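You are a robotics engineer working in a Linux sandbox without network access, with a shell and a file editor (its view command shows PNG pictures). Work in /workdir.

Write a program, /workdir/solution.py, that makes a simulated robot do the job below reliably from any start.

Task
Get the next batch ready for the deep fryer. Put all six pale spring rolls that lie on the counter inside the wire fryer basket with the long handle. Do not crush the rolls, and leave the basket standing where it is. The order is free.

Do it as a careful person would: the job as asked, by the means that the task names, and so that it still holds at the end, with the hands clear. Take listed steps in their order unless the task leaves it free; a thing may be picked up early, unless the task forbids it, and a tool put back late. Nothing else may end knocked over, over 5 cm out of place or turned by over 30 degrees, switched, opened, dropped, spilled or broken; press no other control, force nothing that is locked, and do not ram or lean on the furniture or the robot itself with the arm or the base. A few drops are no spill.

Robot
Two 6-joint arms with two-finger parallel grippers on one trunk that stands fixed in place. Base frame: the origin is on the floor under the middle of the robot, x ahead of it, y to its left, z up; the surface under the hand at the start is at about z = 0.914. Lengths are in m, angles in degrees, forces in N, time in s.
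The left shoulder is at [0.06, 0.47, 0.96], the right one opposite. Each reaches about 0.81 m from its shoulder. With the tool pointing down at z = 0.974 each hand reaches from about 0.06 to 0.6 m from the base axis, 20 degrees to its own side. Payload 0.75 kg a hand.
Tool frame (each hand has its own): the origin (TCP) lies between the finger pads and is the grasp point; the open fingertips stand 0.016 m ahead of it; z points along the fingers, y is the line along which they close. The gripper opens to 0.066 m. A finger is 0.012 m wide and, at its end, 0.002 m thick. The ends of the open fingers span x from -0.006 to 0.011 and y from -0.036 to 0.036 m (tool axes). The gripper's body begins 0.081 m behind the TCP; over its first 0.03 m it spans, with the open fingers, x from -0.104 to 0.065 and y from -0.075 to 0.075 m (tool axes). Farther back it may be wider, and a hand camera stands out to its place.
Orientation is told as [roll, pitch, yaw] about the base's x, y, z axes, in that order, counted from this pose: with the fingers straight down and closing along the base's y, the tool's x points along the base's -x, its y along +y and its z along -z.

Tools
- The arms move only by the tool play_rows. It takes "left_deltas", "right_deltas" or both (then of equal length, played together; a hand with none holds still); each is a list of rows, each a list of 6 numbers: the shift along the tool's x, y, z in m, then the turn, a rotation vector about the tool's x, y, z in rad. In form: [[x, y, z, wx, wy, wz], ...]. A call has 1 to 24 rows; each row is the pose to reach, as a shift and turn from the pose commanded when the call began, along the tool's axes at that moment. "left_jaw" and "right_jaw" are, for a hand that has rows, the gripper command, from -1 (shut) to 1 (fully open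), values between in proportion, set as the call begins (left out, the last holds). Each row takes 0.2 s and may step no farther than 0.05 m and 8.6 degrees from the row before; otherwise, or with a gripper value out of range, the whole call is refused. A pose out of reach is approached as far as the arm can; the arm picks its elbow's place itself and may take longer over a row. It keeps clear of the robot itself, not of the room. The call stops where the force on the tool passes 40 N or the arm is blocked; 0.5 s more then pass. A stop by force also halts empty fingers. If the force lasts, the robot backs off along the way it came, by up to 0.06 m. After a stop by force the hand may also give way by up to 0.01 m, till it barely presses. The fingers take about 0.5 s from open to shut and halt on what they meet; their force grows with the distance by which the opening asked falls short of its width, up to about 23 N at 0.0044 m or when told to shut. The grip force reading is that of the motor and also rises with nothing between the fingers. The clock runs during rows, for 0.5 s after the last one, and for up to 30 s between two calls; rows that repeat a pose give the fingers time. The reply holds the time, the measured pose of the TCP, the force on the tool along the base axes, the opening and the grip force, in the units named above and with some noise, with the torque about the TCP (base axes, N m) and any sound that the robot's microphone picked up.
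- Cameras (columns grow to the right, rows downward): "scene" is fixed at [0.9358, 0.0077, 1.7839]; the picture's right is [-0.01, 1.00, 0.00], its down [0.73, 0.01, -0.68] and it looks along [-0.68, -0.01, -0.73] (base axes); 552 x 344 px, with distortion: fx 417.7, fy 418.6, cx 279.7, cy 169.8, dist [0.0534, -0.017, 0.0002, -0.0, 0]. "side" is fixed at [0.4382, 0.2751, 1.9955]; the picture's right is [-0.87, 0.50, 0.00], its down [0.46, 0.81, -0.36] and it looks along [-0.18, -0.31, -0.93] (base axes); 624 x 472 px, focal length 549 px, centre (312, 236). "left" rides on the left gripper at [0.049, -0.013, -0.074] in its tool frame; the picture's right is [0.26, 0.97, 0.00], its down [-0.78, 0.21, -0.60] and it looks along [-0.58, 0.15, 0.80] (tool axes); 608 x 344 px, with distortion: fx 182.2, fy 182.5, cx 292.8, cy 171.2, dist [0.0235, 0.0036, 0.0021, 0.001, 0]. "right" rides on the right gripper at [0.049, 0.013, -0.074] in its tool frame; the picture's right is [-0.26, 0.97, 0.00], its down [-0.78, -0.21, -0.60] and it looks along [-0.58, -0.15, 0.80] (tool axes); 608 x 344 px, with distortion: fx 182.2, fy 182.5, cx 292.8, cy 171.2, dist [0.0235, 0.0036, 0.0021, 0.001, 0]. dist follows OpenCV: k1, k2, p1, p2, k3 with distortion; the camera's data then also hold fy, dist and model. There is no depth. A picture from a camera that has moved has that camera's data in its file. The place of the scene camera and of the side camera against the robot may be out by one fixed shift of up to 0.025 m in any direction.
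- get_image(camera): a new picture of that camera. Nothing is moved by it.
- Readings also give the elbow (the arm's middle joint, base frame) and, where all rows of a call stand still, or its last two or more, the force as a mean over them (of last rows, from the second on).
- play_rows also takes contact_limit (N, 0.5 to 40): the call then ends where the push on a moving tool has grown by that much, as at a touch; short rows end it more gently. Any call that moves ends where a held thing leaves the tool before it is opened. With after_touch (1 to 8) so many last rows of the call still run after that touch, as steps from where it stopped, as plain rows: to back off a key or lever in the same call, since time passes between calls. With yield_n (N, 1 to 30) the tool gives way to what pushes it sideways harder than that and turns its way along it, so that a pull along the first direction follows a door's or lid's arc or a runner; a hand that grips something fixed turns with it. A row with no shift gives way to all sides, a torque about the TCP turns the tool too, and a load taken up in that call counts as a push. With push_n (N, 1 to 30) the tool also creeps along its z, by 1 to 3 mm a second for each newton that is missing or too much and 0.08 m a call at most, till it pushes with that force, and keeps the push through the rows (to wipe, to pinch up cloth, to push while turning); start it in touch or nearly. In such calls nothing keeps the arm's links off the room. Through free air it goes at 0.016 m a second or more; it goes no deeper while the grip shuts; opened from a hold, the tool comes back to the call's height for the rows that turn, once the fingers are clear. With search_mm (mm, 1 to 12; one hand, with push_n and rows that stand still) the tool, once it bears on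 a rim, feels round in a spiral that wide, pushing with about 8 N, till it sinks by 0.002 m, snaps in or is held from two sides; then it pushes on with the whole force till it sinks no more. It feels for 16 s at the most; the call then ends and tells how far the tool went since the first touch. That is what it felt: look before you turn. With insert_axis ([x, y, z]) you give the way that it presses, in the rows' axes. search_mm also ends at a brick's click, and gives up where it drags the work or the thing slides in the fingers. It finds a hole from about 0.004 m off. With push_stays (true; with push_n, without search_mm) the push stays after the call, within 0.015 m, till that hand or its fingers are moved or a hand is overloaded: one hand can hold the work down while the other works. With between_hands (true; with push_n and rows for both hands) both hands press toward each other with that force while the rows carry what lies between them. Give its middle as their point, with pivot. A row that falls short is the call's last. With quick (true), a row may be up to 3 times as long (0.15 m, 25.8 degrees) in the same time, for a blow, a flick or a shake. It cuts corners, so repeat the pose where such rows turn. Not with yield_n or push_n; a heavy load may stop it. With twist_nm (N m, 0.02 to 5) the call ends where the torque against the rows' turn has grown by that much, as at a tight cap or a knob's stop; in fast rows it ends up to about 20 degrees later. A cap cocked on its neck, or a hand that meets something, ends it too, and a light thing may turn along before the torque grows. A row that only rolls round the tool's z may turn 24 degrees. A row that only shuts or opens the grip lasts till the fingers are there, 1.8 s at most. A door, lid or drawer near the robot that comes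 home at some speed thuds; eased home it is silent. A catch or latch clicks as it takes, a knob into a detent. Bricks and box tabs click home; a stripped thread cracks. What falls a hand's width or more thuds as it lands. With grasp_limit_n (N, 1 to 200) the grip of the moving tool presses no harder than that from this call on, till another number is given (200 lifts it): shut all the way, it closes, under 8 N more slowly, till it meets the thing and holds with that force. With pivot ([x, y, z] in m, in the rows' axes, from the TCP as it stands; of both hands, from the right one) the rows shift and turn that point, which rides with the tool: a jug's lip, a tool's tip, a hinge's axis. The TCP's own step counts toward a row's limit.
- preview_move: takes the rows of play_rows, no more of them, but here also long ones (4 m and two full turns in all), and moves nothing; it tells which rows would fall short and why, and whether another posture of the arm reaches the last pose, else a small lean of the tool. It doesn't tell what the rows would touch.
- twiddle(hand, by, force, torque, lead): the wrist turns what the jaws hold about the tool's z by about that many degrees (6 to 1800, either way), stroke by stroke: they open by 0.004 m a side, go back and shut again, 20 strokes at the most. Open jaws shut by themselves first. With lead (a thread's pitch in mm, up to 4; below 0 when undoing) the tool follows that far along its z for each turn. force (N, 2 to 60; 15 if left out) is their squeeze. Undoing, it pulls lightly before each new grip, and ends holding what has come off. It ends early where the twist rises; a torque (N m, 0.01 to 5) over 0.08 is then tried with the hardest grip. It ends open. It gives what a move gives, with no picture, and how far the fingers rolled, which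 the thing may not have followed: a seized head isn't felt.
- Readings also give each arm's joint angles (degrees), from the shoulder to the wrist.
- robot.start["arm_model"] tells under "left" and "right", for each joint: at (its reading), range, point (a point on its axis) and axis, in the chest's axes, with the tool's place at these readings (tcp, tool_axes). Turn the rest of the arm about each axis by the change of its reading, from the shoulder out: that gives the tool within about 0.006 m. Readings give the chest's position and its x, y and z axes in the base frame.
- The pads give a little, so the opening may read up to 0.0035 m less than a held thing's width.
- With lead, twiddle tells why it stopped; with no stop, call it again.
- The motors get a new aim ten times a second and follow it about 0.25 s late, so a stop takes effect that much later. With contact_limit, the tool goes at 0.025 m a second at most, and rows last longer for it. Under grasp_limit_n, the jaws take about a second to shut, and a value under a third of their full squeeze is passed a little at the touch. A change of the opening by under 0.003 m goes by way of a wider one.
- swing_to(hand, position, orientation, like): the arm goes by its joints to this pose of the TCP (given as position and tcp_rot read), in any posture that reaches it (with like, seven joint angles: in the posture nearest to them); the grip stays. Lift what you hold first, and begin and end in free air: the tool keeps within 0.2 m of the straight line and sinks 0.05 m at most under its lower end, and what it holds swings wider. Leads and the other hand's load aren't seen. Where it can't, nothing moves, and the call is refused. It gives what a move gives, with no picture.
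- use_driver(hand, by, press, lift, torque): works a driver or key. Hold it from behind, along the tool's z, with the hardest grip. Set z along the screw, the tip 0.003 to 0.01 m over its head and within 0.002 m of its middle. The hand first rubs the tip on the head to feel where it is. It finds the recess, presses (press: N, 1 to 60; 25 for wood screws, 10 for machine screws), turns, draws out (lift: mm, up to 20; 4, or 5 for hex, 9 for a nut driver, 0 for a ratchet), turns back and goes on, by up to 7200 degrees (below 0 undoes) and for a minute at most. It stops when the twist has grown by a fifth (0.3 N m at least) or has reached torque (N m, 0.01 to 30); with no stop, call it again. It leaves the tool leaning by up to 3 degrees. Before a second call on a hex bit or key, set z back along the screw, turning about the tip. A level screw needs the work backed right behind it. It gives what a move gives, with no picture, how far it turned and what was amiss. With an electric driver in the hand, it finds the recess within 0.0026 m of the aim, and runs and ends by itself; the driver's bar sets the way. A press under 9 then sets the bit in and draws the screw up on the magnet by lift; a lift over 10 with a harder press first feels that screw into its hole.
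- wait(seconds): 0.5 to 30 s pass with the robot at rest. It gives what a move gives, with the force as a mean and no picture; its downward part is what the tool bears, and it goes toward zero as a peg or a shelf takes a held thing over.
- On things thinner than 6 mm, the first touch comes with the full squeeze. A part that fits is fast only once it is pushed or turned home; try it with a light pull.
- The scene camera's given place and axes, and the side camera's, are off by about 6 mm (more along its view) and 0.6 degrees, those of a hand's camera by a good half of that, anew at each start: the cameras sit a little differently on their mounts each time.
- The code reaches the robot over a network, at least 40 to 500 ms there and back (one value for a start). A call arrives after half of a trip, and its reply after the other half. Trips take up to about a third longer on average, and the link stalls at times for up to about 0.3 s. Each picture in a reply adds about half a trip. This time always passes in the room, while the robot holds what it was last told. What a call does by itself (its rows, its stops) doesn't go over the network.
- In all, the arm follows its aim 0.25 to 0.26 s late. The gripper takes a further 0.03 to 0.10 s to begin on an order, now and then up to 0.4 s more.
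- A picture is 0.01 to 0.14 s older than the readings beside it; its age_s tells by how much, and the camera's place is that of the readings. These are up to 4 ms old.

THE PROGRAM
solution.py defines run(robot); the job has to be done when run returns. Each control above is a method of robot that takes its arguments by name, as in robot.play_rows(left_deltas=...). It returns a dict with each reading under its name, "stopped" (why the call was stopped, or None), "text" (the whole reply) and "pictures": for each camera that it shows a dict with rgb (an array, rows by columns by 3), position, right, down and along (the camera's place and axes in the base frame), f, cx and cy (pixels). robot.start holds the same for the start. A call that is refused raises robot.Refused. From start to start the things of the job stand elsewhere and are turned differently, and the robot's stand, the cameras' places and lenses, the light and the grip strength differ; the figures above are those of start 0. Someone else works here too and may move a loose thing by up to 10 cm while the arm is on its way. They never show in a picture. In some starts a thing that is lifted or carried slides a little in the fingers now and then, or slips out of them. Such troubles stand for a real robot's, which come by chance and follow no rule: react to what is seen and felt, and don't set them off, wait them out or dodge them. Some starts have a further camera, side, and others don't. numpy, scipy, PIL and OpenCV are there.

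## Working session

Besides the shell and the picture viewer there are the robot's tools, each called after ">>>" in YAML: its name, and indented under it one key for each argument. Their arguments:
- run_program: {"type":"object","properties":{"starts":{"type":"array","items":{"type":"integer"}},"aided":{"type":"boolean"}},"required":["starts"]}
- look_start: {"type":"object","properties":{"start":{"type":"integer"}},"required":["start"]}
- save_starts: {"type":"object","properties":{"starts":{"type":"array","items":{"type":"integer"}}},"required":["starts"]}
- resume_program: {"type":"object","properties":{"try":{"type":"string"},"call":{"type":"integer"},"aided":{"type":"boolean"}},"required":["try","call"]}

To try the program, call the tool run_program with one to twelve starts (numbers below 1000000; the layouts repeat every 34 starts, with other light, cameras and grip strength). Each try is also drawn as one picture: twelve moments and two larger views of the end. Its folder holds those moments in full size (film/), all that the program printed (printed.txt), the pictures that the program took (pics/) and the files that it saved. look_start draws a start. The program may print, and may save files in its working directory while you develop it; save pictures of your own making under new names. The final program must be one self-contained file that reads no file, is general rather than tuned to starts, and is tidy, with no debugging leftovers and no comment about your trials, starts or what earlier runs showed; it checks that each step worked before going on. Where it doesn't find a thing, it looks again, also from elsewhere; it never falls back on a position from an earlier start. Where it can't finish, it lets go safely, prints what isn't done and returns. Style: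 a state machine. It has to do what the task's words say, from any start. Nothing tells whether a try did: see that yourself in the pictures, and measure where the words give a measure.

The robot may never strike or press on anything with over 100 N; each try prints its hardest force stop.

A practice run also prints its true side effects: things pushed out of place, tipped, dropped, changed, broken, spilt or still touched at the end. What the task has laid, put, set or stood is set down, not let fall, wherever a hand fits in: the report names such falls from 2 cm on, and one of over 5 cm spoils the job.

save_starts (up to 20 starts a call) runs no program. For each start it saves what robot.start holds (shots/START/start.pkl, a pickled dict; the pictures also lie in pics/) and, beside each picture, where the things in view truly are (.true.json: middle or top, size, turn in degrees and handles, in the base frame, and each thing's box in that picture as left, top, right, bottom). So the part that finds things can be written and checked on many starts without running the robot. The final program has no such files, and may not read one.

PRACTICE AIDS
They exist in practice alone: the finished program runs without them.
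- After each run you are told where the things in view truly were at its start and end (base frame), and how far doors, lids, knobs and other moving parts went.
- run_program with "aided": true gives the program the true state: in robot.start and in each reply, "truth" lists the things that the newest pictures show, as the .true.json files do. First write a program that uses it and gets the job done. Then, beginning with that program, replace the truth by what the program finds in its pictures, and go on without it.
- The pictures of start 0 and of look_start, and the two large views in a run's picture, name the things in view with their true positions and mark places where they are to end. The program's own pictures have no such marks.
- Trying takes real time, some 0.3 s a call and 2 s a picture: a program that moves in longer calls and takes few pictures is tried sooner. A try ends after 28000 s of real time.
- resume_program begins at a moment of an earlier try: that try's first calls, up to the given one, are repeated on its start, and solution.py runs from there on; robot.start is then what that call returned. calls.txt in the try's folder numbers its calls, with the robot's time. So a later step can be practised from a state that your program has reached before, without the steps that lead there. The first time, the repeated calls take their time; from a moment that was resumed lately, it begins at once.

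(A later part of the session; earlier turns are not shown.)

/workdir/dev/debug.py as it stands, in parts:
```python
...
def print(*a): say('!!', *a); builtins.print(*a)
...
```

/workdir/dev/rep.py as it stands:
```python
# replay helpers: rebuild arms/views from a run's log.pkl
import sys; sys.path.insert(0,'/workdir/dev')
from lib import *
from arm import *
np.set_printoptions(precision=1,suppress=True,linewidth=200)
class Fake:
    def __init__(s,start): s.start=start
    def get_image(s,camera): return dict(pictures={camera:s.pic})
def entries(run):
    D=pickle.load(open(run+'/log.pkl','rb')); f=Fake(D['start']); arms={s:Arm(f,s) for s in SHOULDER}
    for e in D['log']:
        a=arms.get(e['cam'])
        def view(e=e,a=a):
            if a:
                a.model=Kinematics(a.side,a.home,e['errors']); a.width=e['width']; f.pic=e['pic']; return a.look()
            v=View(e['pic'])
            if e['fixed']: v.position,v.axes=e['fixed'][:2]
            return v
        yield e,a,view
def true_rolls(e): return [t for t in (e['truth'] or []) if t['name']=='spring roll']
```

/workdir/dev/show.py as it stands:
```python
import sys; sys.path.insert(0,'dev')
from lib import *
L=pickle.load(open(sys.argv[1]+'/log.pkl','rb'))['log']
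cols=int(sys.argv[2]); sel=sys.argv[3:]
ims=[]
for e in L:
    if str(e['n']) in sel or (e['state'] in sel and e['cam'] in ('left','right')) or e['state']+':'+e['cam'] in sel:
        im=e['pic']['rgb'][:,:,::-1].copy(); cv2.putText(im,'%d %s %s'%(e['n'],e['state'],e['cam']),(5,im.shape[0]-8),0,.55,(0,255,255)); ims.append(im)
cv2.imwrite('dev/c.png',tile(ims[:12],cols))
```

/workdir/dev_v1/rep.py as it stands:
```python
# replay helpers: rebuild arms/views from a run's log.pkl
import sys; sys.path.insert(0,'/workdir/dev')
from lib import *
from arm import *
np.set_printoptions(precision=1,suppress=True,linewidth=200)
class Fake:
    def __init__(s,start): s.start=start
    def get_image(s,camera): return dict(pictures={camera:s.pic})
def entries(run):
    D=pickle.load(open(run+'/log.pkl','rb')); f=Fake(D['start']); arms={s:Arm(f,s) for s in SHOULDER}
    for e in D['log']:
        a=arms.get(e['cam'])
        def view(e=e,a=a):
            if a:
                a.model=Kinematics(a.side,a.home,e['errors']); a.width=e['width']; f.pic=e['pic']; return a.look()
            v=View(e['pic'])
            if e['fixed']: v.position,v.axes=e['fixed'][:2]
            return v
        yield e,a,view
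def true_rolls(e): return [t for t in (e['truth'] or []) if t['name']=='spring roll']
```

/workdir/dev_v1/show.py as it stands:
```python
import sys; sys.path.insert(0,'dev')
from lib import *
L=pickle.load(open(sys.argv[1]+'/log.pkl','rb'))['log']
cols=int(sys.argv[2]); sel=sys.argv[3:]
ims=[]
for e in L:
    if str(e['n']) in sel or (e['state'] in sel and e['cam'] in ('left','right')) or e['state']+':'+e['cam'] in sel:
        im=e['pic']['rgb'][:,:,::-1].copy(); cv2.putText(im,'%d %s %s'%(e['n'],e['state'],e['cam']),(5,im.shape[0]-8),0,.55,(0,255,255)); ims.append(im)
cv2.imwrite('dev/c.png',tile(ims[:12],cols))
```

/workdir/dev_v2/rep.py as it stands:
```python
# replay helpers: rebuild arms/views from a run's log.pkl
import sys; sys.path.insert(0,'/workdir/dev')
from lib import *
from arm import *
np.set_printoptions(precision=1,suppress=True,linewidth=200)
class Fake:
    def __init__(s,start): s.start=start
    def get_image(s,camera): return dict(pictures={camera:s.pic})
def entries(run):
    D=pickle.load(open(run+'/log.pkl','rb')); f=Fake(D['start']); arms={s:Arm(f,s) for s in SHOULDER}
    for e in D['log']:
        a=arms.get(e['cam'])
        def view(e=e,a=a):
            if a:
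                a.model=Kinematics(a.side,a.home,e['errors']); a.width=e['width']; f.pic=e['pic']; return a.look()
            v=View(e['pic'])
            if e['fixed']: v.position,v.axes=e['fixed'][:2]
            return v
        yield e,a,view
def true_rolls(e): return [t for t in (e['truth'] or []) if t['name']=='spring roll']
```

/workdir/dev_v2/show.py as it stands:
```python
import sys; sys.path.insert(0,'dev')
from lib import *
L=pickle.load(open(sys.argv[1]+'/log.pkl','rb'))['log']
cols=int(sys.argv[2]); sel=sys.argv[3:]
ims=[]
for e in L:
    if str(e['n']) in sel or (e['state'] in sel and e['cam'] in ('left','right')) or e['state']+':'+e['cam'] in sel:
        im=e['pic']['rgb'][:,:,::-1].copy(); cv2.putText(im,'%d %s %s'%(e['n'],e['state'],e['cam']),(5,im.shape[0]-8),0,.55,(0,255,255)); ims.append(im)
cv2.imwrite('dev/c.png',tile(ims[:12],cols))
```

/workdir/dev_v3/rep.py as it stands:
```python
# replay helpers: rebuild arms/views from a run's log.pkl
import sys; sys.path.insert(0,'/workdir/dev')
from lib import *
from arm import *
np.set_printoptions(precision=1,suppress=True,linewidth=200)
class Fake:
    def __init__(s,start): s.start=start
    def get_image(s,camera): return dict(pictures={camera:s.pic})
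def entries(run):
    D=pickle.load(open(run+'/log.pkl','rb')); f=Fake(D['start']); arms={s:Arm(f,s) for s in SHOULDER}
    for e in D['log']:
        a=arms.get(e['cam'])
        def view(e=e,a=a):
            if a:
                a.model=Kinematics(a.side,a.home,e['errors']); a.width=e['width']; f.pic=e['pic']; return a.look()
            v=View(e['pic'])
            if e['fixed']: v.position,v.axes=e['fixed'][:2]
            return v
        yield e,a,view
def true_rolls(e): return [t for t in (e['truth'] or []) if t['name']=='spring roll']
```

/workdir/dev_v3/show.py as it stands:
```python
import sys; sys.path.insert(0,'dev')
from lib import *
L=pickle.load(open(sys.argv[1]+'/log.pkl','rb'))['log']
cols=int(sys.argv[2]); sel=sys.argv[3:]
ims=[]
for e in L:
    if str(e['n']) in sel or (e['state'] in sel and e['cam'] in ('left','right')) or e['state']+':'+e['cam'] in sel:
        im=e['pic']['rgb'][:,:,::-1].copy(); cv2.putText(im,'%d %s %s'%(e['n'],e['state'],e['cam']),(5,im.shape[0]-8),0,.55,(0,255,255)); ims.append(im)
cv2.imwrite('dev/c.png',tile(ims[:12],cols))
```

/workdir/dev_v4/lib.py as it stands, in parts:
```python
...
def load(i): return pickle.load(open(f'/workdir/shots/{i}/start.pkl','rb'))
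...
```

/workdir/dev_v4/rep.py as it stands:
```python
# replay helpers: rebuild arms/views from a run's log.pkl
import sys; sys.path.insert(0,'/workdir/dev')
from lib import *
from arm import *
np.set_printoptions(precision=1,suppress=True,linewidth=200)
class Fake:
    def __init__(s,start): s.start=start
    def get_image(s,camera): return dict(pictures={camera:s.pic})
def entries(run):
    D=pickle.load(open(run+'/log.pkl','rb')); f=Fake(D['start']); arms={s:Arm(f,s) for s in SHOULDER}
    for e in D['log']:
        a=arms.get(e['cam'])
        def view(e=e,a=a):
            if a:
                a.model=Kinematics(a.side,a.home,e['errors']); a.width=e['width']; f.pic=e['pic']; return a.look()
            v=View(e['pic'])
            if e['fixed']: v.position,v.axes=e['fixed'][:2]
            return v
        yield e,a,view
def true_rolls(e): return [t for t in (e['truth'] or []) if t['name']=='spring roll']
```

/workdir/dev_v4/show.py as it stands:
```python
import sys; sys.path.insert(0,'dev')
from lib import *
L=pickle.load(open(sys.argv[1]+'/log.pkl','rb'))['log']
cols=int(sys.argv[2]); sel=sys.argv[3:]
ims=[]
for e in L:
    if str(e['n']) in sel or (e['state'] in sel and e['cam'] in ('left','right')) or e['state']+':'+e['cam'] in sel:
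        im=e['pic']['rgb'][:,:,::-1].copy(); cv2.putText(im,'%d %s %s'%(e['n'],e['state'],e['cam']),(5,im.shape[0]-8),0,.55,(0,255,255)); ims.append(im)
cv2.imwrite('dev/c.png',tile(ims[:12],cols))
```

```bash
cd /workdir; sed -n 1,48p runs/022_start918328/trace.txt | grep -v "UNSURE\|left \[\|right \[" | cut -c1-220; sed -n '/^CARRY/,/^FIND/p' runs/022_start330916/trace.txt | head -30 | cut -c1-150; python3 dev/show.py runs/022_start918328 3 39 44 48 calibrate:left
```

```text
FIND_BASKET  (call 0, t=0)
    basket at [362.3   5.3] 3.8 [([0.345, 0.016], -2.0)]
CALIBRATE  (call 7, t=17)
    basket at [343.2  18.1] -2.7 [([0.345, 0.016], -2.0)]
    misfit [0.5 0.6 0.3 0.8 0.3 0.5 0.5 0.3 0.5 0.6] shares [0.05, 0.05]
CHOOSE  (call 35, t=88)
    waiting 196,54,88(0.67) 776,-275,40(0.58)
APPROACH  (call 37, t=88)
    sight 39 [170.4  63.6] 83 score 1.00 al 181 ac -94 z 1 yaw 86 tilt 0
CHOOSE  (call 39, t=99)
    waiting 196,54,88(0.67) 776,-275,40(0.58)
APPROACH  (call 42, t=107)
    sight 44 [180.7  76.8] 82 score 1.00 al 169 ac -81 z 1 yaw 87 tilt 0
    way [ 1.  20.  40.   5.   0.  -0.8] cost,gap [33.7  9.7]
GRASP  (call 46, t=111)
    sight 50 [176.7  86.7] 88 score 1.00 al 150 ac -103 z 1 yaw 81 tilt 0
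    sight 53 [175.3  96.9] 90 score 1.00 al 135 ac -111 z 1 yaw 79 tilt 0
    sight 56 [173.7 109.9] 90 score 1.00 al 122 ac -112 z 1 yaw 79 tilt 0
CHOOSE  (call 58, t=125)
    waiting 776,-275,40(0.58)
SEARCH  (call 60, t=125)
    waiting 371,215,89(0.93) 288,236,171(0.93) 455,181,20(0.94) 399,-235,-8(0.86) 280,-288,151(0.69)
CHOOSE  (call 68, t=139)
    waiting 
SEARCH  (call 70, t=139)
    waiting 287,235,170(0.94) 398,-234,173(0.85)
CHOOSE  (call 75, t=148)
    waiting 
SEARCH  (call 77, t=148)
    waiting 452,181,21(0.95)
CHOOSE  (call 82, t=156)
    waiting 
SEARCH  (call 84, t=156)
    waiting 399,175,-4(0.94)
CHOOSE  (call 89, t=164)
CARRY  (call 68, t=157)
    held 71 [19.3  3.8 14.3] slid 0.0 w 0.0263 true [19.7 -1.8  1.4]
    BASKET UNSURE [491.2   1. ] -0.4 [([0.49, 0.0], 0.0)]
INSPECT  (call 73, t=165)
LAY_ASIDE  (call 79, t=184)
    held 82 [19.3  4.1  7.1] slid 6.8 w 0.0254 true [20.7 -1.2  3.5]
    held 84 [19.3  4.1  7.1] slid 0.0 w 0.0254 true [20.2 -0.8  3.7]
      follow 88 err mm [ 1.5 -0.1  2.4] F 23
FIND_BASKET  (call 91, t=218)
CARRY  (call 153, t=371)
    held 155 [22.6  3.4  9.3] slid 9.8 w 0.0256 true [21.4 -5.  -1.9]
    held 157 [22.6  3.4  9.3] slid 0.0 w 0.0256 true [21.3 -5.3 -1.2]
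    BASKET UNSURE [494.3   2.4] -0.4 [([0.49, 0.0], 0.0)]
INSPECT  (call 159, t=382)
CARRY  (call 161, t=389)
    held 163 [25.1  0.2  9.2] slid 4.1 w 0.0254 true [21.9 -4.8 -1.5]
    BASKET UNSURE [494.3   2.4] -0.4 [([0.49, 0.0], 0.0)]
    place [ 61.9  -0.5 -90.6 -12.6  38.5   3.    9.3   0. ] cost,gap,fall,strain [16.7 16.3 13.   0.1]
SET_DOWN  (call 165, t=393)
      follow 169 err mm [-0.5  0.5 -2.6] F 30
INSPECT  (call 173, t=411)
    laid 6/1 true inside 1
CHOOSE  (call 175, t=414)
    BASKET UNSURE [494.3   2.4] -0.4 [([0.49, 0.0], 0.0)]
    waiting 
SEARCH  (call 177, t=414)
    waiting 579,157,165(0.93) 399,-245,109(0.87) 480,212,89(0.70) 417,-310,102(0.51) 514,171,-9(0.55)
CHOOSE  (call 182, t=426)
    BASKET UNSURE [494.3   2.4] -0.4 [([0.49, 0.0], 0.0)]
    waiting 514,171,-9(0.55)
```

View /workdir/dev/c.png

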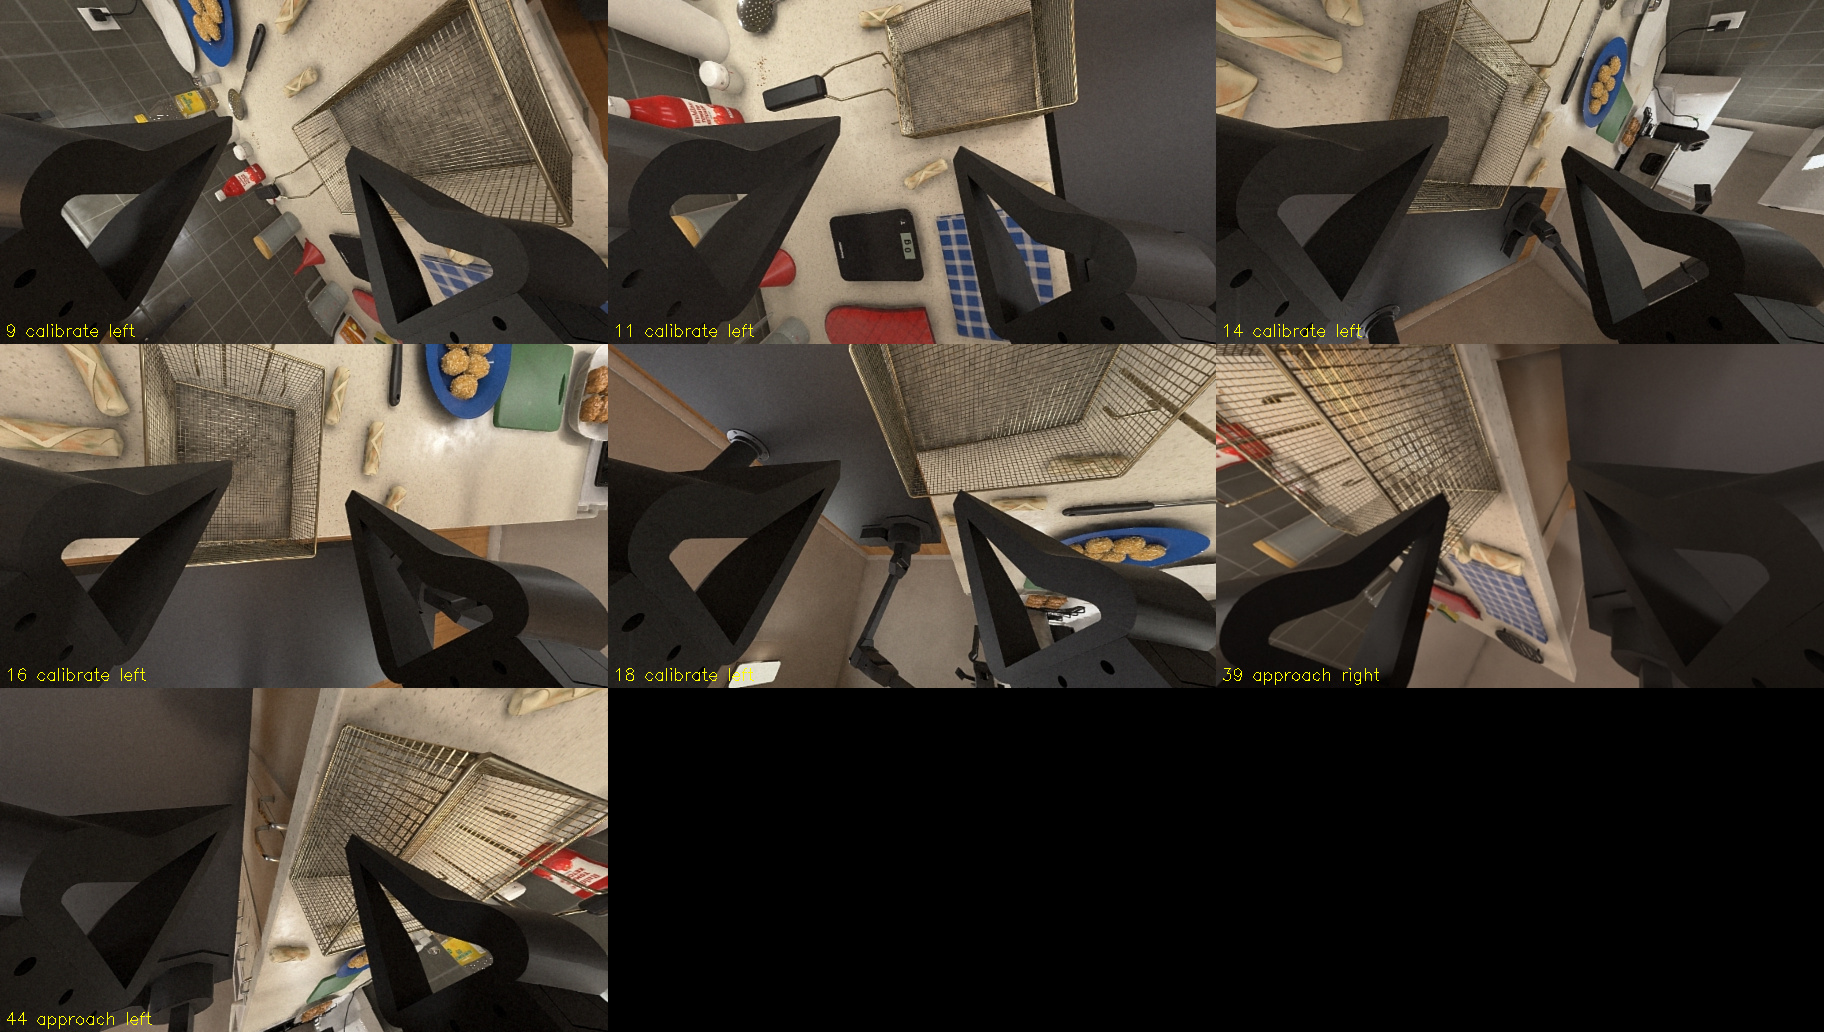

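```bash
cd /workdir; cat > dev/t_false.py <<'E'
from rep import *
import re
for run in sys.argv[1:]:
    D=pickle.load(open(run+'/log.pkl','rb'))
    T=np.array([t['centre'][:2] for e in D['log'] for t in true_rolls(e)])*1e3
    if not len(T): continue
    tw=[t['centre'][0] for t in D['start']['truth'] if t['name']=='tea towel']
    F={}
    for l in open(run+'/trace.txt'):
        if 'waiting' in l:
            for x,y,h,s in re.findall(r'(-?\d+),(-?\d+),(-?\d+)\((.*?)\)',l):
                if np.linalg.norm(T-[float(x),float(y)],axis=1).min()>25: F[x,y,h]=max(F.get((x,y,h),0),float(s))
    if F: print(run[5:],tw,' '.join('%s,%s,%s(%.2f)'%(*k,v) for k,v in F.items()))
E
python3 dev/t_false.py runs/01[578]_* runs/02[012]_*
```

```text
015_start35 [0.399] 848,-340,49(0.62) 832,-323,52(0.60) 853,-343,52(0.59)
015_start37 [0.449] 192,512,-3(0.52) 205,512,-3(0.51) 204,512,-3(0.60)
015_start38 [0.449] 322,-35,90(0.50)
015_start41 [0.399] 251,178,89(0.55) 211,-19,66(0.55) 457,224,-2(0.54) 846,-235,33(0.55)
015_start44 [0.449] 437,-233,72(0.53)
015_start45 [0.399] 629,-411,73(0.51) 343,-280,73(0.56) 629,-410,73(0.51) 629,-410,72(0.51)
017_start1003 [0.399] 239,115,88(0.51)
017_start1009 [0.499] 604,-167,84(0.85) 604,-166,84(0.86)
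017_start1017 [0.449] 502,153,20(0.51)
017_start1035 [0.499] 595,194,58(0.62)
017_start20033 [0.399] 453,223,-3(0.64)
017_start300043 [0.449] 325,262,122(0.50) 252,120,128(0.53)
018_start48 [0.349] 773,-279,53(0.55) 778,-281,37(0.59)
018_start54 [0.349] 661,-492,153(0.53)
018_start55 [0.399] 250,181,89(0.55)
018_start60 [0.399] 825,-224,53(0.54) 219,286,49(0.53) 712,-429,157(0.50)
018_start63 [0.449] 756,-487,156(0.51)
018_start66 [0.399] 414,-235,29(0.90)
020_start1865 [0.449] 778,-450,139(0.59)
020_start18936 [0.399] 402,-278,106(0.58) 240,-141,90(0.53) 222,170,67(0.50) 241,-132,91(0.50) 243,-198,93(0.52) 665,-438,68(0.51) 240,-134,90(0.54) 245,-216,95(0.52) 240,-141,93(0.52) 746,-628,93(0.51) 246,-229,94(0.51) 249,-266,93(0.50) 240,-133,91(0.50) 746,-625,93(0.51)
020_start37995 [0.399] 568,357,88(0.51) 235,166,91(0.51) 568,356,89(0.51) 235,163,91(0.52) 568,357,89(0.51) 235,168,91(0.51) 235,165,92(0.51) 234,166,89(0.55)
020_start697789 [0.399] 456,221,-1(0.63) 395,238,154(0.65)
020_start760319 [0.399] 343,-278,79(0.51) 341,175,3(0.97)
020_start767404 [0.449] 524,193,46(0.51)
020_start882982 [0.449] 538,161,6(0.52)
021_start34 [0.399] 404,-257,109(0.54) 403,-258,109(0.94) 243,-150,99(0.56)
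021_start69 [0.399] 227,21,87(0.50)
021_start91 [0.499] 596,-164,82(0.88) 598,-164,81(0.50) 595,-165,83(0.57) 349,-13,89(0.55)
022_start330916 [0.449] 514,172,171(0.59) 300,221,63(0.53) 417,-310,102(0.51) 514,171,-9(0.55) 538,168,166(0.58) 599,156,167(0.51) 300,202,89(0.51)
022_start430925 [0.349] 796,-282,63(0.60)
022_start496671 [0.449] 298,206,89(0.53)
022_start918328 [0.349] 196,54,88(0.67) 776,-275,40(0.58) 399,175,-4(0.94) 566,-448,44(0.50) 189,185,82(0.55) 181,80,90(0.51) 176,17,93(0.51) 564,-444,51(0.50) 194,126,86(0.55) 192,54,91(0.51) 190,178,87(0.51) 569,-449,58(0.52) 195,108,90(0.52)
```

```bash
cd /workdir && ls && ls dev && cat dev/doc.txt && cat dev/build.py && wc -l dev/*.py
```

```text
dev
dev_v1
dev_v2
dev_v3
dev_v4
pics
runs
shots
solution.py
start0
arm.py
basket_meas.py
build.py
c.png
c0.png
c1.png
c18.png
c19.png
c2.png
c8.png
debug.py
doc.txt
ed.py
fit0.pkl
fit18.pkl
fit8.pkl
gprof.py
head.py
lib.py
m_left.png
m_right.png
main.py
o1.txt
o2.txt
plan.py
reg.pkl
rep.py
s0.png
s1.png
s2.png
sets.pkl
sheet.py
show.py
t_bask.py
t_close.py
t_close2.py
t_close3.py
t_diff.py
t_dry.py
t_false.py
t_feas.py
t_feat.py
t_feat2.py
t_first.py
t_fit.py
t_force.py
t_fric.py
t_gap.py
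t_glob.py
t_glob2.py
t_grip.py
t_grip2.py
t_held.py
t_held2.py
t_held3.py
t_held4.py
t_hover.py
t_last.py
t_map.py
t_mask.py
t_masks.py
t_model.py
t_model2.py
t_model3.py
t_moved.py
t_moves.py
t_pile.py
t_pile2.py
t_reg.py
t_rolls.py
t_rolls2.py
t_seen.py
t_sight.py
t_sights.py
t_sim.py
t_simsum.py
t_sum.py
t_tint.py
t_tips.py
t_track.py
t_train.py
t_wall.py
t_watch.py
tr.sh
vision.py
x_blind.py
x_force.py
x_noside.py
x_trouble.py
x_wall.py
"""Put the six spring rolls from the counter into the fryer basket.

The job is a state machine (class Job):

    FIND_BASKET -> CALIBRATE -> CHOOSE -> APPROACH -> GRASP -> CARRY -> SET_DOWN -> INSPECT -> CHOOSE -> ...
    CHOOSE -> SEARCH -> FINISH   when no roll is left in sight
    GRASP -> LAY_ASIDE           when only the other arm reaches the basket well
    any state -> RECOVER         when a move is stopped or a roll slips out

The basket's wire frame serves as the target by which the cameras and the arms are calibrated.
Lengths are in metres and angles in degrees.
"""

import sys,re
parts=[open('/workdir/dev/%s.py'%n).read() for n in ('vision','plan','arm','main')]
imports=set(); body=[]
for p in parts:
    lines=p.split('\n'); keep=[]
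    for l in lines:
        if re.match(r'(from|import) ',l):
            if not l.endswith('*'): imports.add(l)
        else: keep.append(l)
    body.append('\n'.join(keep).strip('\n'))
std=sorted(l for l in imports if 'enum' in l); rest=sorted((l for l in imports if l not in std),key=lambda l:(l.startswith('from'),l))
import os
doc=open('/workdir/dev/doc.txt').read() if os.path.exists('/workdir/dev/doc.txt') else ''
s=doc+'\n'.join(std)+'\n\n'+'\n'.join(rest)+'\n\n'+'\n\n\n'.join(body)+'\n'
if 'debug' in sys.argv: s+='\nVERBOSE=%s\n'%('v' in sys.argv)+open('/workdir/dev/debug.py').read()
for a in sys.argv[1:]:
    if a.endswith('.py'): s+='\n'+open(a).read()
open('/workdir/solution.py','w').write(s); compile(s,'solution.py','exec'); print(len(s.split('\n')),'lines')
   277 dev/arm.py
    23 dev/basket_meas.py
    18 dev/build.py
    91 dev/debug.py
     5 dev/ed.py
    20 dev/gprof.py
    44 dev/head.py
    44 dev/lib.py
   465 dev/main.py
   301 dev/plan.py
    20 dev/rep.py
    18 dev/sheet.py
     9 dev/show.py
     6 dev/t_bask.py
    49 dev/t_close.py
    16 dev/t_close2.py
    12 dev/t_close3.py
     9 dev/t_diff.py
    10 dev/t_dry.py
    13 dev/t_false.py
    35 dev/t_feas.py
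    13 dev/t_feat.py
    11 dev/t_feat2.py
    13 dev/t_first.py
    24 dev/t_fit.py
    13 dev/t_force.py
    19 dev/t_fric.py
    18 dev/t_gap.py
    18 dev/t_glob.py
    15 dev/t_glob2.py
     8 dev/t_grip.py
     5 dev/t_grip2.py
    14 dev/t_held.py
    10 dev/t_held2.py
    24 dev/t_held3.py
    23 dev/t_held4.py
    14 dev/t_hover.py
    14 dev/t_last.py
    15 dev/t_map.py
    13 dev/t_mask.py
    11 dev/t_masks.py
    32 dev/t_model.py
    22 dev/t_model2.py
    29 dev/t_model3.py
    14 dev/t_moved.py
     8 dev/t_moves.py
    12 dev/t_pile.py
    23 dev/t_pile2.py
    13 dev/t_reg.py
    28 dev/t_rolls.py
    30 dev/t_rolls2.py
    11 dev/t_seen.py
    11 dev/t_sight.py
    14 dev/t_sights.py
    27 dev/t_sim.py
    15 dev/t_simsum.py
    15 dev/t_sum.py
    22 dev/t_tint.py
    28 dev/t_tips.py
    17 dev/t_track.py
    30 dev/t_train.py
    15 dev/t_wall.py
    16 dev/t_watch.py
   497 dev/vision.py
     7 dev/x_blind.py
     6 dev/x_force.py
     4 dev/x_noside.py
    37 dev/x_trouble.py
    17 dev/x_wall.py
  2780 total
```

```bash
cd /workdir && cat dev/main.py
```

```text
from arm import *
from enum import Enum, auto

ROLL_COUNT = 6
MAX_STEPS, MAX_SETBACKS, MAX_CALIBRATIONS, MAX_DETOURS = 160, 5, 5, 2
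CLEAR_SCORE, FAINT_SCORE = 0.66, 0.5
EASY_COST, FAIR_COST, RELAY_COST = 0.05, 0.1, 0.03
COUNTER_PLACES = plane(np.arange(0.15, 0.85, 0.006), np.arange(-0.65, 0.65, 0.006), ROLL_Z).reshape(-1, 3)
PATCH = plane([-0.08, 0, 0.08], [-0.07, 0, 0.07], 0.0).reshape(-1, 3)


class State(Enum):
    FIND_BASKET = auto()
    CALIBRATE = auto()
    CHOOSE = auto()
    SEARCH = auto()
    APPROACH = auto()
    GRASP = auto()
    CARRY = auto()
    SET_DOWN = auto()
    LAY_ASIDE = auto()
    INSPECT = auto()
    RECOVER = auto()
    FINISH = auto()
    DONE = auto()


class Plan:
    """Which arm takes a roll with which hold, and its place in the basket or else its spot on the counter."""

    def __init__(self, cost, arm, roll, hold, place=None, spot=None):
        self.cost, self.arm, self.roll, self.hold, self.place, self.spot = cost, arm, roll, hold, place, spot
        self.way = self.goal = self.lying = None
        self.detours = 0


class Job:
    """The state machine: each state is the method of its name, and returns the next state.

    waiting and laid list the rolls on the counter and in the basket; setbacks and relayed tell where a grasp has
    failed and where a roll was laid aside. released counts the set-downs together with the rolls that slipped out.
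    """

    def __init__(self, robot):
        self.robot, self.rng = robot, np.random.default_rng(0)
        self.arms = [Arm(robot, side) for side in SHOULDER]
        self.cameras = [FixedCamera(robot, name, self.rng) for name in robot.start["pictures"] if name not in SHOULDER]
        self.counter, self.waiting, self.laid, self.setbacks, self.relayed = Counter(), [], [], [], []
        self.basket = self.guess = self.arm = self.plan = None
        self.calibrated, self.calibrations, self.set_downs, self.released = False, 0, 0, 0

    def run(self):
        state = State.FIND_BASKET
        for step in range(MAX_STEPS + 5):
            try:
                state = getattr(self, state.name.lower())()
            except (Stopped, self.robot.Refused, ValueError) as reason:
                print(f"{state.name} was cut short: {reason}")
                if state in (State.APPROACH, State.GRASP):
                    self.setbacks.append(self.plan.roll)
                if state is State.SET_DOWN and self.arm.held and self.arm.width > HELD_WIDTHS[0]:
                    self.arm.margin += 0.003
                state = State.RECOVER
            if state is State.DONE:
                break
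            if step >= MAX_STEPS and state is not State.RECOVER:
                state = State.FINISH
        self.report()

    def report(self):
        if len(self.laid) >= ROLL_COUNT and not self.clear_rolls():
            print(f"Done: {ROLL_COUNT} rolls are in the basket.")
            return
        print(f"Not done: {len(self.laid)} of {ROLL_COUNT} rolls are known to be in the basket.")
        if not self.calibrated:
            print("The basket could not be located.")
        for roll in self.clear_rolls():
            print(f"A roll seems to lie at {roll.centre.round(3)}.")

    # Seeing

    def note(self, view):
        """Bring the list of waiting rolls up to date with a view; returns the rolls that it shows."""
        signs = view.signs(view.basket_outline(self.basket))
        ray = view.position - COUNTER_PLACES
        places = COUNTER_PLACES[(np.linalg.norm(ray[:, :2], axis=1) < 1.8 * ray[:, 2]) & (ray @ view.axes[2] < 0)]
        found = [roll for roll in find_rolls(view, signs, places, ROLL_Z, self.rng) if roll.score > FAINT_SCORE]
        self.waiting = [old for old in self.waiting
                        if roll_fit(view, signs, np.array([[*old.centre[:2], old.heading]]), ROLL_Z)[0][0] > -0.6]
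        for roll in found:
            self.remember(roll)
        return found

    def remember(self, roll):
        """Put a roll on the waiting list, in place of earlier sightings of it unless they are more exact."""
        same = [old for old in self.waiting if old.distance(roll.centre) < 0.022]
        roll.score = max(other.score for other in same + [roll])
        if roll.exact or not any(old.exact and old.distance(roll.spine()[1:-1]).max() < 0.012 for old in same):
            self.waiting = [old for old in self.waiting if old not in same] + [roll]

    def note_close(self, arm, view):
        """As note, for a hand camera, which also shows what else lies about."""
        self.counter.add(view, np.maximum(view.basket_outline(self.basket), arm.fingers()))
        return self.note(view)

    def look_at(self, arm, points, aside=0.1):
        """Bring a hand camera over these points and take a picture."""
        self.use(arm)
        choices = arm.viewpoints(points, aside, self.rng)[:15]
        arm.travel(choices[np.abs(choices - arm.joints).max(1).argmin()], self.basket)
        return arm.look()

    def basket_moved(self, views=None):
        """What the fixed cameras tell of the basket: True if it has moved, False if not, None if they can't tell."""
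        for camera in sorted(self.cameras, key=lambda camera: -camera.share):
            moved = camera.watch(views[camera] if views else camera.look())
            if moved:
                self.guess = camera.basket
            if moved is not None:
                return moved
        return None

    def move_basket(self, new):
        """Note a new place of the basket, with the rolls in it."""
        old, self.basket, self.guess = self.basket, new, new
        self.laid = [Roll(new.world(old.local(roll.centre)), roll.heading + new.heading - old.heading)
                     for roll in self.laid]

    def sight_roll(self, within):
        """Look for the chosen roll with the hand camera, at most so far from where it was; None if it is not there."""
        view, old = self.arm.look(), self.plan.roll
        near = [roll for roll in self.note_close(self.arm, view) if old.distance(roll.centre) < within]
        signs = view.signs(np.maximum(view.basket_outline(self.basket), self.arm.fingers()))
        near.sort(key=lambda roll: old.distance(roll.centre))
        for guess in [old, *near] if old.exact else [*near, old]:
            roll = trace_roll(view, signs, guess, self.rng)
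            if stands_out(view, signs, roll):
                heading = old.heading + (roll.heading - old.heading + 90) % 180 - 90
                self.plan.roll = Roll(roll.centre, heading, exact=True)
                self.remember(self.plan.roll)
                return self.plan.roll
        return None

    # Deciding

    def use(self, arm):
        """Make this the working arm; the other waits at its home."""
        if self.arm not in (None, arm):
            self.arm.travel(self.arm.home, self.basket)
        self.arm = arm

    def arms_by_distance(self, point):
        return sorted(self.arms, key=lambda arm: np.linalg.norm(point - SHOULDER[arm.side]))

    def failures(self, roll):
        return sum(other.distance(roll.centre) < 0.015 for other in self.setbacks)

    def clear_rolls(self):
        return [roll for roll in self.waiting if roll.score > CLEAR_SCORE]

    def candidates(self):
        """The rolls that are worth a try; first those of the arm that has the farther way into the basket."""
        def urgency(roll):
            reach = np.linalg.norm(self.basket.origin - SHOULDER[self.arms_by_distance(roll.centre)[0].side])
            return self.failures(roll), -reach, -self.basket.gap(roll.spine()).min()

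        rolls = [roll for roll in self.clear_rolls() if self.failures(roll) < MAX_SETBACKS]
        return sorted(rolls, key=urgency) if self.set_downs < ROLL_COUNT else []

    def grasp_planner(self, arm, roll):
        others = [other for other in self.waiting if other.distance(roll.centre) > 0.015]
        return GraspPlanner(arm.model, roll, self.basket, self.counter.crowding(others))

    def plan_for(self, roll):
        """The best plan for a roll: straight into the basket, or by way of the counter and the other arm."""
        plans = []
        for arm in self.arms_by_distance(roll.centre):
            planner = SetDownPlanner(arm.model, arm.margin, self.basket, self.laid)
            place, cost = planner.with_grasp(self.grasp_planner(arm, roll), self.rng)
            plans.append(Plan(cost, arm, roll, place[6:], place=place))
            if cost < EASY_COST:
                return plans[-1]
        taker, giver = self.arms_by_distance(self.basket.origin)
        if giver is plans[0].arm and all(other.distance(roll.centre) > 0.03 for other in self.relayed):
            spots = self.counter.free_spots(self.waiting, self.basket)
            cost, hold, spot = relay_spot(self.grasp_planner(giver, roll), taker.model, spots, self.rng)
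            plans.append(Plan(cost + RELAY_COST, giver, roll, hold, spot=spot))
        return min(plans, key=lambda plan: plan.cost)

    # States

    def find_basket(self):
        """Search the fixed cameras' pictures for the basket, and then the hand cameras'."""
        self.calibrated, self.calibrations = False, self.calibrations + 1
        if self.calibrations > MAX_CALIBRATIONS:
            return State.FINISH
        self.use(None)
        sightings = [search_basket(camera.look(), self.rng) for camera in self.cameras]
        good = [sighting for sighting in sightings if sighting.share > BASKET_SHARE]
        for arm, share in [(arm, share) for arm in self.arms for share in (0.0, 0.5)]:
            if not good:
                view = self.look_at(arm, 1.5 * PATCH + [0.45, share * SHOULDER[arm.side][1], COUNTER_Z])
                good = [sighting for sighting in [search_basket(view, self.rng)] if sighting.share > BASKET_SHARE]
        if not good:
            return State.FIND_BASKET
        best = max(good, key=lambda sighting: sighting.found).basket
        good = [sighting for sighting in good if np.linalg.norm(sighting.origin - best.origin) < 0.08]
        self.move_basket(Basket(*np.mean([sighting.origin[:2] for sighting in good], 0), best.heading))
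        for camera, sighting in zip(self.cameras, sightings):
            if sighting in good:
                camera.register(sighting, self.basket)
        return State.CALIBRATE

    def calibrate(self):
        """Look at the basket from several poses of each arm: that tells its place and the arms' errors."""
        sightings, basket = [], self.basket
        for arm in self.arms_by_distance(basket.origin):
            self.use(arm)
            choices = arm.viewpoints(basket.world(WIRE_ENDS[WIRE_KIND < 3].mean(1)), 0.16, self.rng)
            visited, taken = [arm.home], 0
            while taken < 5 and len(visited) < 10:
                novelty = np.linalg.norm((choices[:, None] - visited) / [12, 20, 30, 35, 30, 90], axis=2).min(1)
                visited.append(choices[novelty.argmax()])
                arm.travel(visited[-1], basket)
                view = arm.look()
                arm.brightest = np.maximum(arm.brightest, view.shade)
                turns, shifts, tries = [(3, 0.02, 12), (3, 0.015, 6), (1.5, 0.008, 4)][min(taken, 2)]
                sighting = Sighting(view, basket, arm.pose()[0], turns, shifts, self.rng, tries)
                if sighting.share > 0.48:
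                    sightings.append((arm, sighting))
                    basket, misfits = fit_arms(self.arms, sightings, self.basket)
                    if max(misfits) > 2.5 and taken >= 2:
                        del sightings[int(np.argmax(misfits))]
                        basket, misfits = fit_arms(self.arms, sightings, self.basket)
                taken = sum(owner is arm for owner, _ in sightings)
            if taken < 4:
                return State.FIND_BASKET
        self.use(None)
        views = {camera: camera.look() for camera in self.cameras}
        if self.basket_moved(views):
            return State.FIND_BASKET
        self.move_basket(basket)
        self.calibrated = True
        for camera, view in views.items():
            camera.register(Sighting(view, basket, basket.origin, 0.6, 0.015, self.rng, 5), basket)
            view.position, view.axes = camera.pose
            self.counter.add(view, view.basket_outline(basket))
        for arm, sighting in sightings:
            sighting.view.position, sighting.view.axes = arm.camera(sighting.view.joints, arm.model)
            self.note_close(arm, sighting.view)
        return State.CHOOSE

    def choose(self):
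        """Pick the next roll and plan its way."""
        views = {camera: camera.look() for camera in self.cameras}
        if self.basket_moved(views):
            return State.INSPECT
        for view in views.values():
            self.note(view)
        plans = []
        for roll in self.candidates():
            if all(plan.cost > FAIR_COST for plan in plans):
                plans.append(self.plan_for(roll))
        if not plans:
            return State.SEARCH
        self.plan = min(plans, key=lambda plan: plan.cost)
        if self.plan.cost > UNSAFE:
            self.setbacks += [plan.roll for plan in plans] * 2
            return State.CHOOSE
        self.use(self.plan.arm)
        return State.APPROACH

    def search(self):
        """No roll is in sight: look again with the arms out of the way, and if one is missing, from close by."""
        self.use(None)
        if self.set_downs < ROLL_COUNT:
            for camera in self.cameras:
                self.note(camera.look())
        faint = [roll.centre for roll in sorted(self.waiting, key=lambda roll: -roll.score)[:3]]
        around = [(-0.17, 0), (0, 0.17), (0.2, 0.12), (0, 0.36), (0, -0.17), (0.2, -0.12), (0, -0.36)]
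        for middle in faint + [self.basket.world(np.array([u, v, 0])) for u, v in around]:
            if not self.candidates() and self.set_downs < ROLL_COUNT:
                arm = self.arms_by_distance(middle)[0]
                self.note_close(arm, self.look_at(arm, middle + PATCH, 0.05))
        return State.CHOOSE if self.candidates() else State.FINISH

    def aim(self, ends):
        """Choose the way to take the planned roll as it now lies; returns the tool's pose and the way's cost."""
        planner = self.grasp_planner(self.arm, self.plan.roll)
        ways, costs, _ = planner.best([self.plan.hold], ends)
        self.plan.way = ways[0]
        return *planner.pose(ways[0]), costs[0]

    def approach(self):
        """Bring the open hand over the roll, until its camera shows the roll lined up with the fingers."""
        arm, plan = self.arm, self.plan
        position, frame, expected = self.aim((0, 1))
        for _ in range(3):
            guessed = not plan.roll.exact
            arm.travel(arm.model.joints(position - STAND_OFF * frame[:, 2], frame)[0], self.basket)
            if not self.sight_roll(0.045):
                break
            (position, frame, cost), (here, axes) = self.aim([plan.way[0]]), arm.pose()
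            if guessed and cost > expected + 0.02:
                return State.CHOOSE
            if cost > UNSAFE:
                break
            if np.linalg.norm(position - STAND_OFF * frame[:, 2] - here) < 0.025 and np.trace(axes.T @ frame) > 2.95:
                return State.INSPECT if self.basket_moved() else State.GRASP
        self.setbacks.append(plan.roll)
        return State.CHOOSE

    def grasp(self):
        """Go down round the roll, close gently on it, and lift it."""
        arm, plan = self.arm, self.plan
        position, frame = self.grasp_planner(arm, plan.roll).pose(plan.way)
        for tolerance in (0.005, 0.006, 0.008):
            if abs(min(arm.width, 0.062) - plan.way[2]) > 0.003:
                arm.jaw(plan.way[2])
            arm.straight(position - 0.055 * frame[:, 2], frame)
            arm.straight(position - 0.03 * frame[:, 2], frame)
            aimed, seen = plan.roll, self.sight_roll(0.025)
            if not seen:
                break
            aside, along = aimed.distance(seen.spine()[2:-2]).max(), abs((seen.centre - aimed.centre) @ aimed.along)
            if aside < tolerance and along < 0.01:
                self.pinch(position, frame)
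                break
            *pose, cost = self.aim([plan.way[0]])
            if cost > UNSAFE:
                break
            position, frame = pose
        arm.straight(position - 0.06 * frame[:, 2], frame)
        if arm.held:
            return State.LAY_ASIDE if plan.spot else State.CARRY
        arm.jaw(FULL_OPENING)
        self.setbacks.append(plan.roll)
        return State.CHOOSE

    def pinch(self, position, frame):
        """The last of the way down, and the grip; the fingers open again unless they stop at a roll's width."""
        arm, roll, way = self.arm, self.plan.roll, self.plan.way
        arm.straight(position - 0.012 * frame[:, 2], frame, 0.012)
        arm.straight(position - 0.003 * UP, frame, 0.008, learn=False)
        arm.close()
        if HELD_WIDTHS[0] < arm.width < HELD_WIDTHS[1]:
            here, axes = arm.pose()
            arm.held = Held(arm, (roll.centre - here) @ axes, (1 - 2 * way[0]) * roll.along @ axes)
            self.waiting = [other for other in self.waiting if other.distance(roll.centre) > 0.015]
            self.counter.vacate(roll)
        else:
            arm.jaw(way[2])

    def check_hold(self):
        """See that the roll is still in the fingers; returns how far it has slid."""
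        if self.arm.width < HELD_WIDTHS[0]:
            raise Stopped("the roll has slipped out")
        return self.arm.held.follow(self.rng)

    def carry(self):
        """Bring the roll over its place, until it has stayed still in the fingers and the basket on the counter."""
        arm, plan = self.arm, self.plan
        for _ in range(4):
            planner = SetDownPlanner(arm.model, arm.margin, self.basket, self.laid, arm.held.middle())
            plan.place, cost = planner.with_hold([arm.held.at[2], 0], plan.place, self.rng)
            if cost > UNSAFE:
                self.setbacks.append(plan.roll)
                return State.LAY_ASIDE
            position, frame, centre, _ = (values[0] for values in planner.pose(plan.place[None]))
            plan.lying = Roll(centre, plan.place[2] + self.basket.heading)
            plan.goal = arm.model.joints(position, frame)[0]
            arm.travel(plan.goal + arm.headroom(plan.goal[None], self.basket)[0] * RAISE, self.basket)
            if self.check_hold() < 0.006:
                break
        moved = self.basket_moved()
        if plan.detours < (MAX_DETOURS if moved else moved is None):
            plan.detours += 1
            return State.INSPECT
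        return State.SET_DOWN

    def set_down(self):
        """Lower the roll to its place, open the fingers a little, and leave the basket the way they came."""
        arm, goal, hover = self.arm, self.plan.goal, self.arm.joints
        for rise in (6.5, 3.8, 1.6):
            arm.follow([goal + min(rise, (goal - hover)[1]) * RAISE], 0.02)
        arm.follow([goal], 0.008, learn=False)
        arm.jaw(RELEASE_OPENING)
        arm.held = None
        self.laid.append(self.plan.lying)
        self.set_downs += 1
        self.released += 1
        arm.rise(3, 0.015)
        arm.rise((arm.joints - hover)[1], 0.03)
        arm.jaw(FULL_OPENING)
        return State.INSPECT

    def lay_aside(self):
        """Lay the held roll on the counter: at the spot planned for it, or else where it lay."""
        arm, spot = self.arm, self.plan.spot or self.plan.roll
        planner = self.grasp_planner(arm, spot)
        for _ in range(3):
            way = planner.best([arm.held.hold()])[0][0]
            position, frame = planner.pose(way)
            position = position + UP * (0.002 + over(ROLL_Z - (position + frame @ arm.held.middle())[2], 0))
            arm.travel(arm.model.joints(position - STAND_OFF * frame[:, 2], frame)[0], self.basket)
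            if self.check_hold() < 0.006:
                break
        for back in (0.055, 0.03, 0.012):
            arm.straight(position - back * frame[:, 2], frame)
        arm.straight(position, frame, 0.008, learn=False)
        arm.jaw(way[2])
        arm.held = None
        self.remember(spot)
        self.relayed.append(spot)
        arm.straight(position - STAND_OFF * frame[:, 2], frame)
        arm.jaw(FULL_OPENING)
        return State.CHOOSE if self.calibrated else State.FIND_BASKET

    def inspect(self):
        """Look into the basket from above: measure where it stands and how the rolls lie in it."""
        for attempt in range(3):
            stays = self.arm and (self.arm.held or not attempt)
            arm = self.arm if stays else self.arms_by_distance(self.guess.origin)[0]
            view = self.look_at(arm, np.vstack([self.guess.corners(0, 0.01), self.guess.world(PATCH)]), 0.03)
            seen = Sighting(view, self.guess, self.guess.origin, [0.4, 0.4, 2], [0.008, 0.008, 0.002], self.rng)
            if seen.share > 0.55:
                if seen.basket.distance(self.basket) > (0.013 if self.guess is self.basket else 0.007):
                    self.move_basket(seen.basket)
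                self.guess = self.basket
                if arm.held:
                    return State.CARRY if self.plan.place is not None else State.LAY_ASIDE
                most = min(self.released, ROLL_COUNT - len(self.clear_rolls()))
                self.laid = survey(view, arm.fingers(), self.basket, self.laid, most, self.rng)
                self.set_downs = min(self.set_downs, len(self.laid))
                self.note_close(arm, view)
                return State.CHOOSE
            other = search_basket(view, self.rng)
            if other.share > BASKET_SHARE and other.found > seen.found:
                self.guess = other.basket
        self.calibrated = False
        return State.LAY_ASIDE if self.arm.held else State.FIND_BASKET

    def recover(self):
        """After a move was cut short: rise clear of everything and see what the hand holds."""
        arm = self.arm
        if arm:
            arm.rise(arm.headroom(arm.joints[None], self.basket)[0] + 1, 0.02)
            if arm.held and arm.width > HELD_WIDTHS[0]:
                self.check_hold()
                return State.INSPECT
            self.released += bool(arm.held)
            arm.held = None
            arm.jaw(FULL_OPENING)
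        return State.INSPECT if self.calibrated else State.FIND_BASKET

    def finish(self):
        """Lay down a roll that is still held, and take the arm home."""
        if self.arm and self.arm.held:
            self.lay_aside()
        self.use(None)
        return State.DONE


def run(robot):
    Job(robot).run()
```

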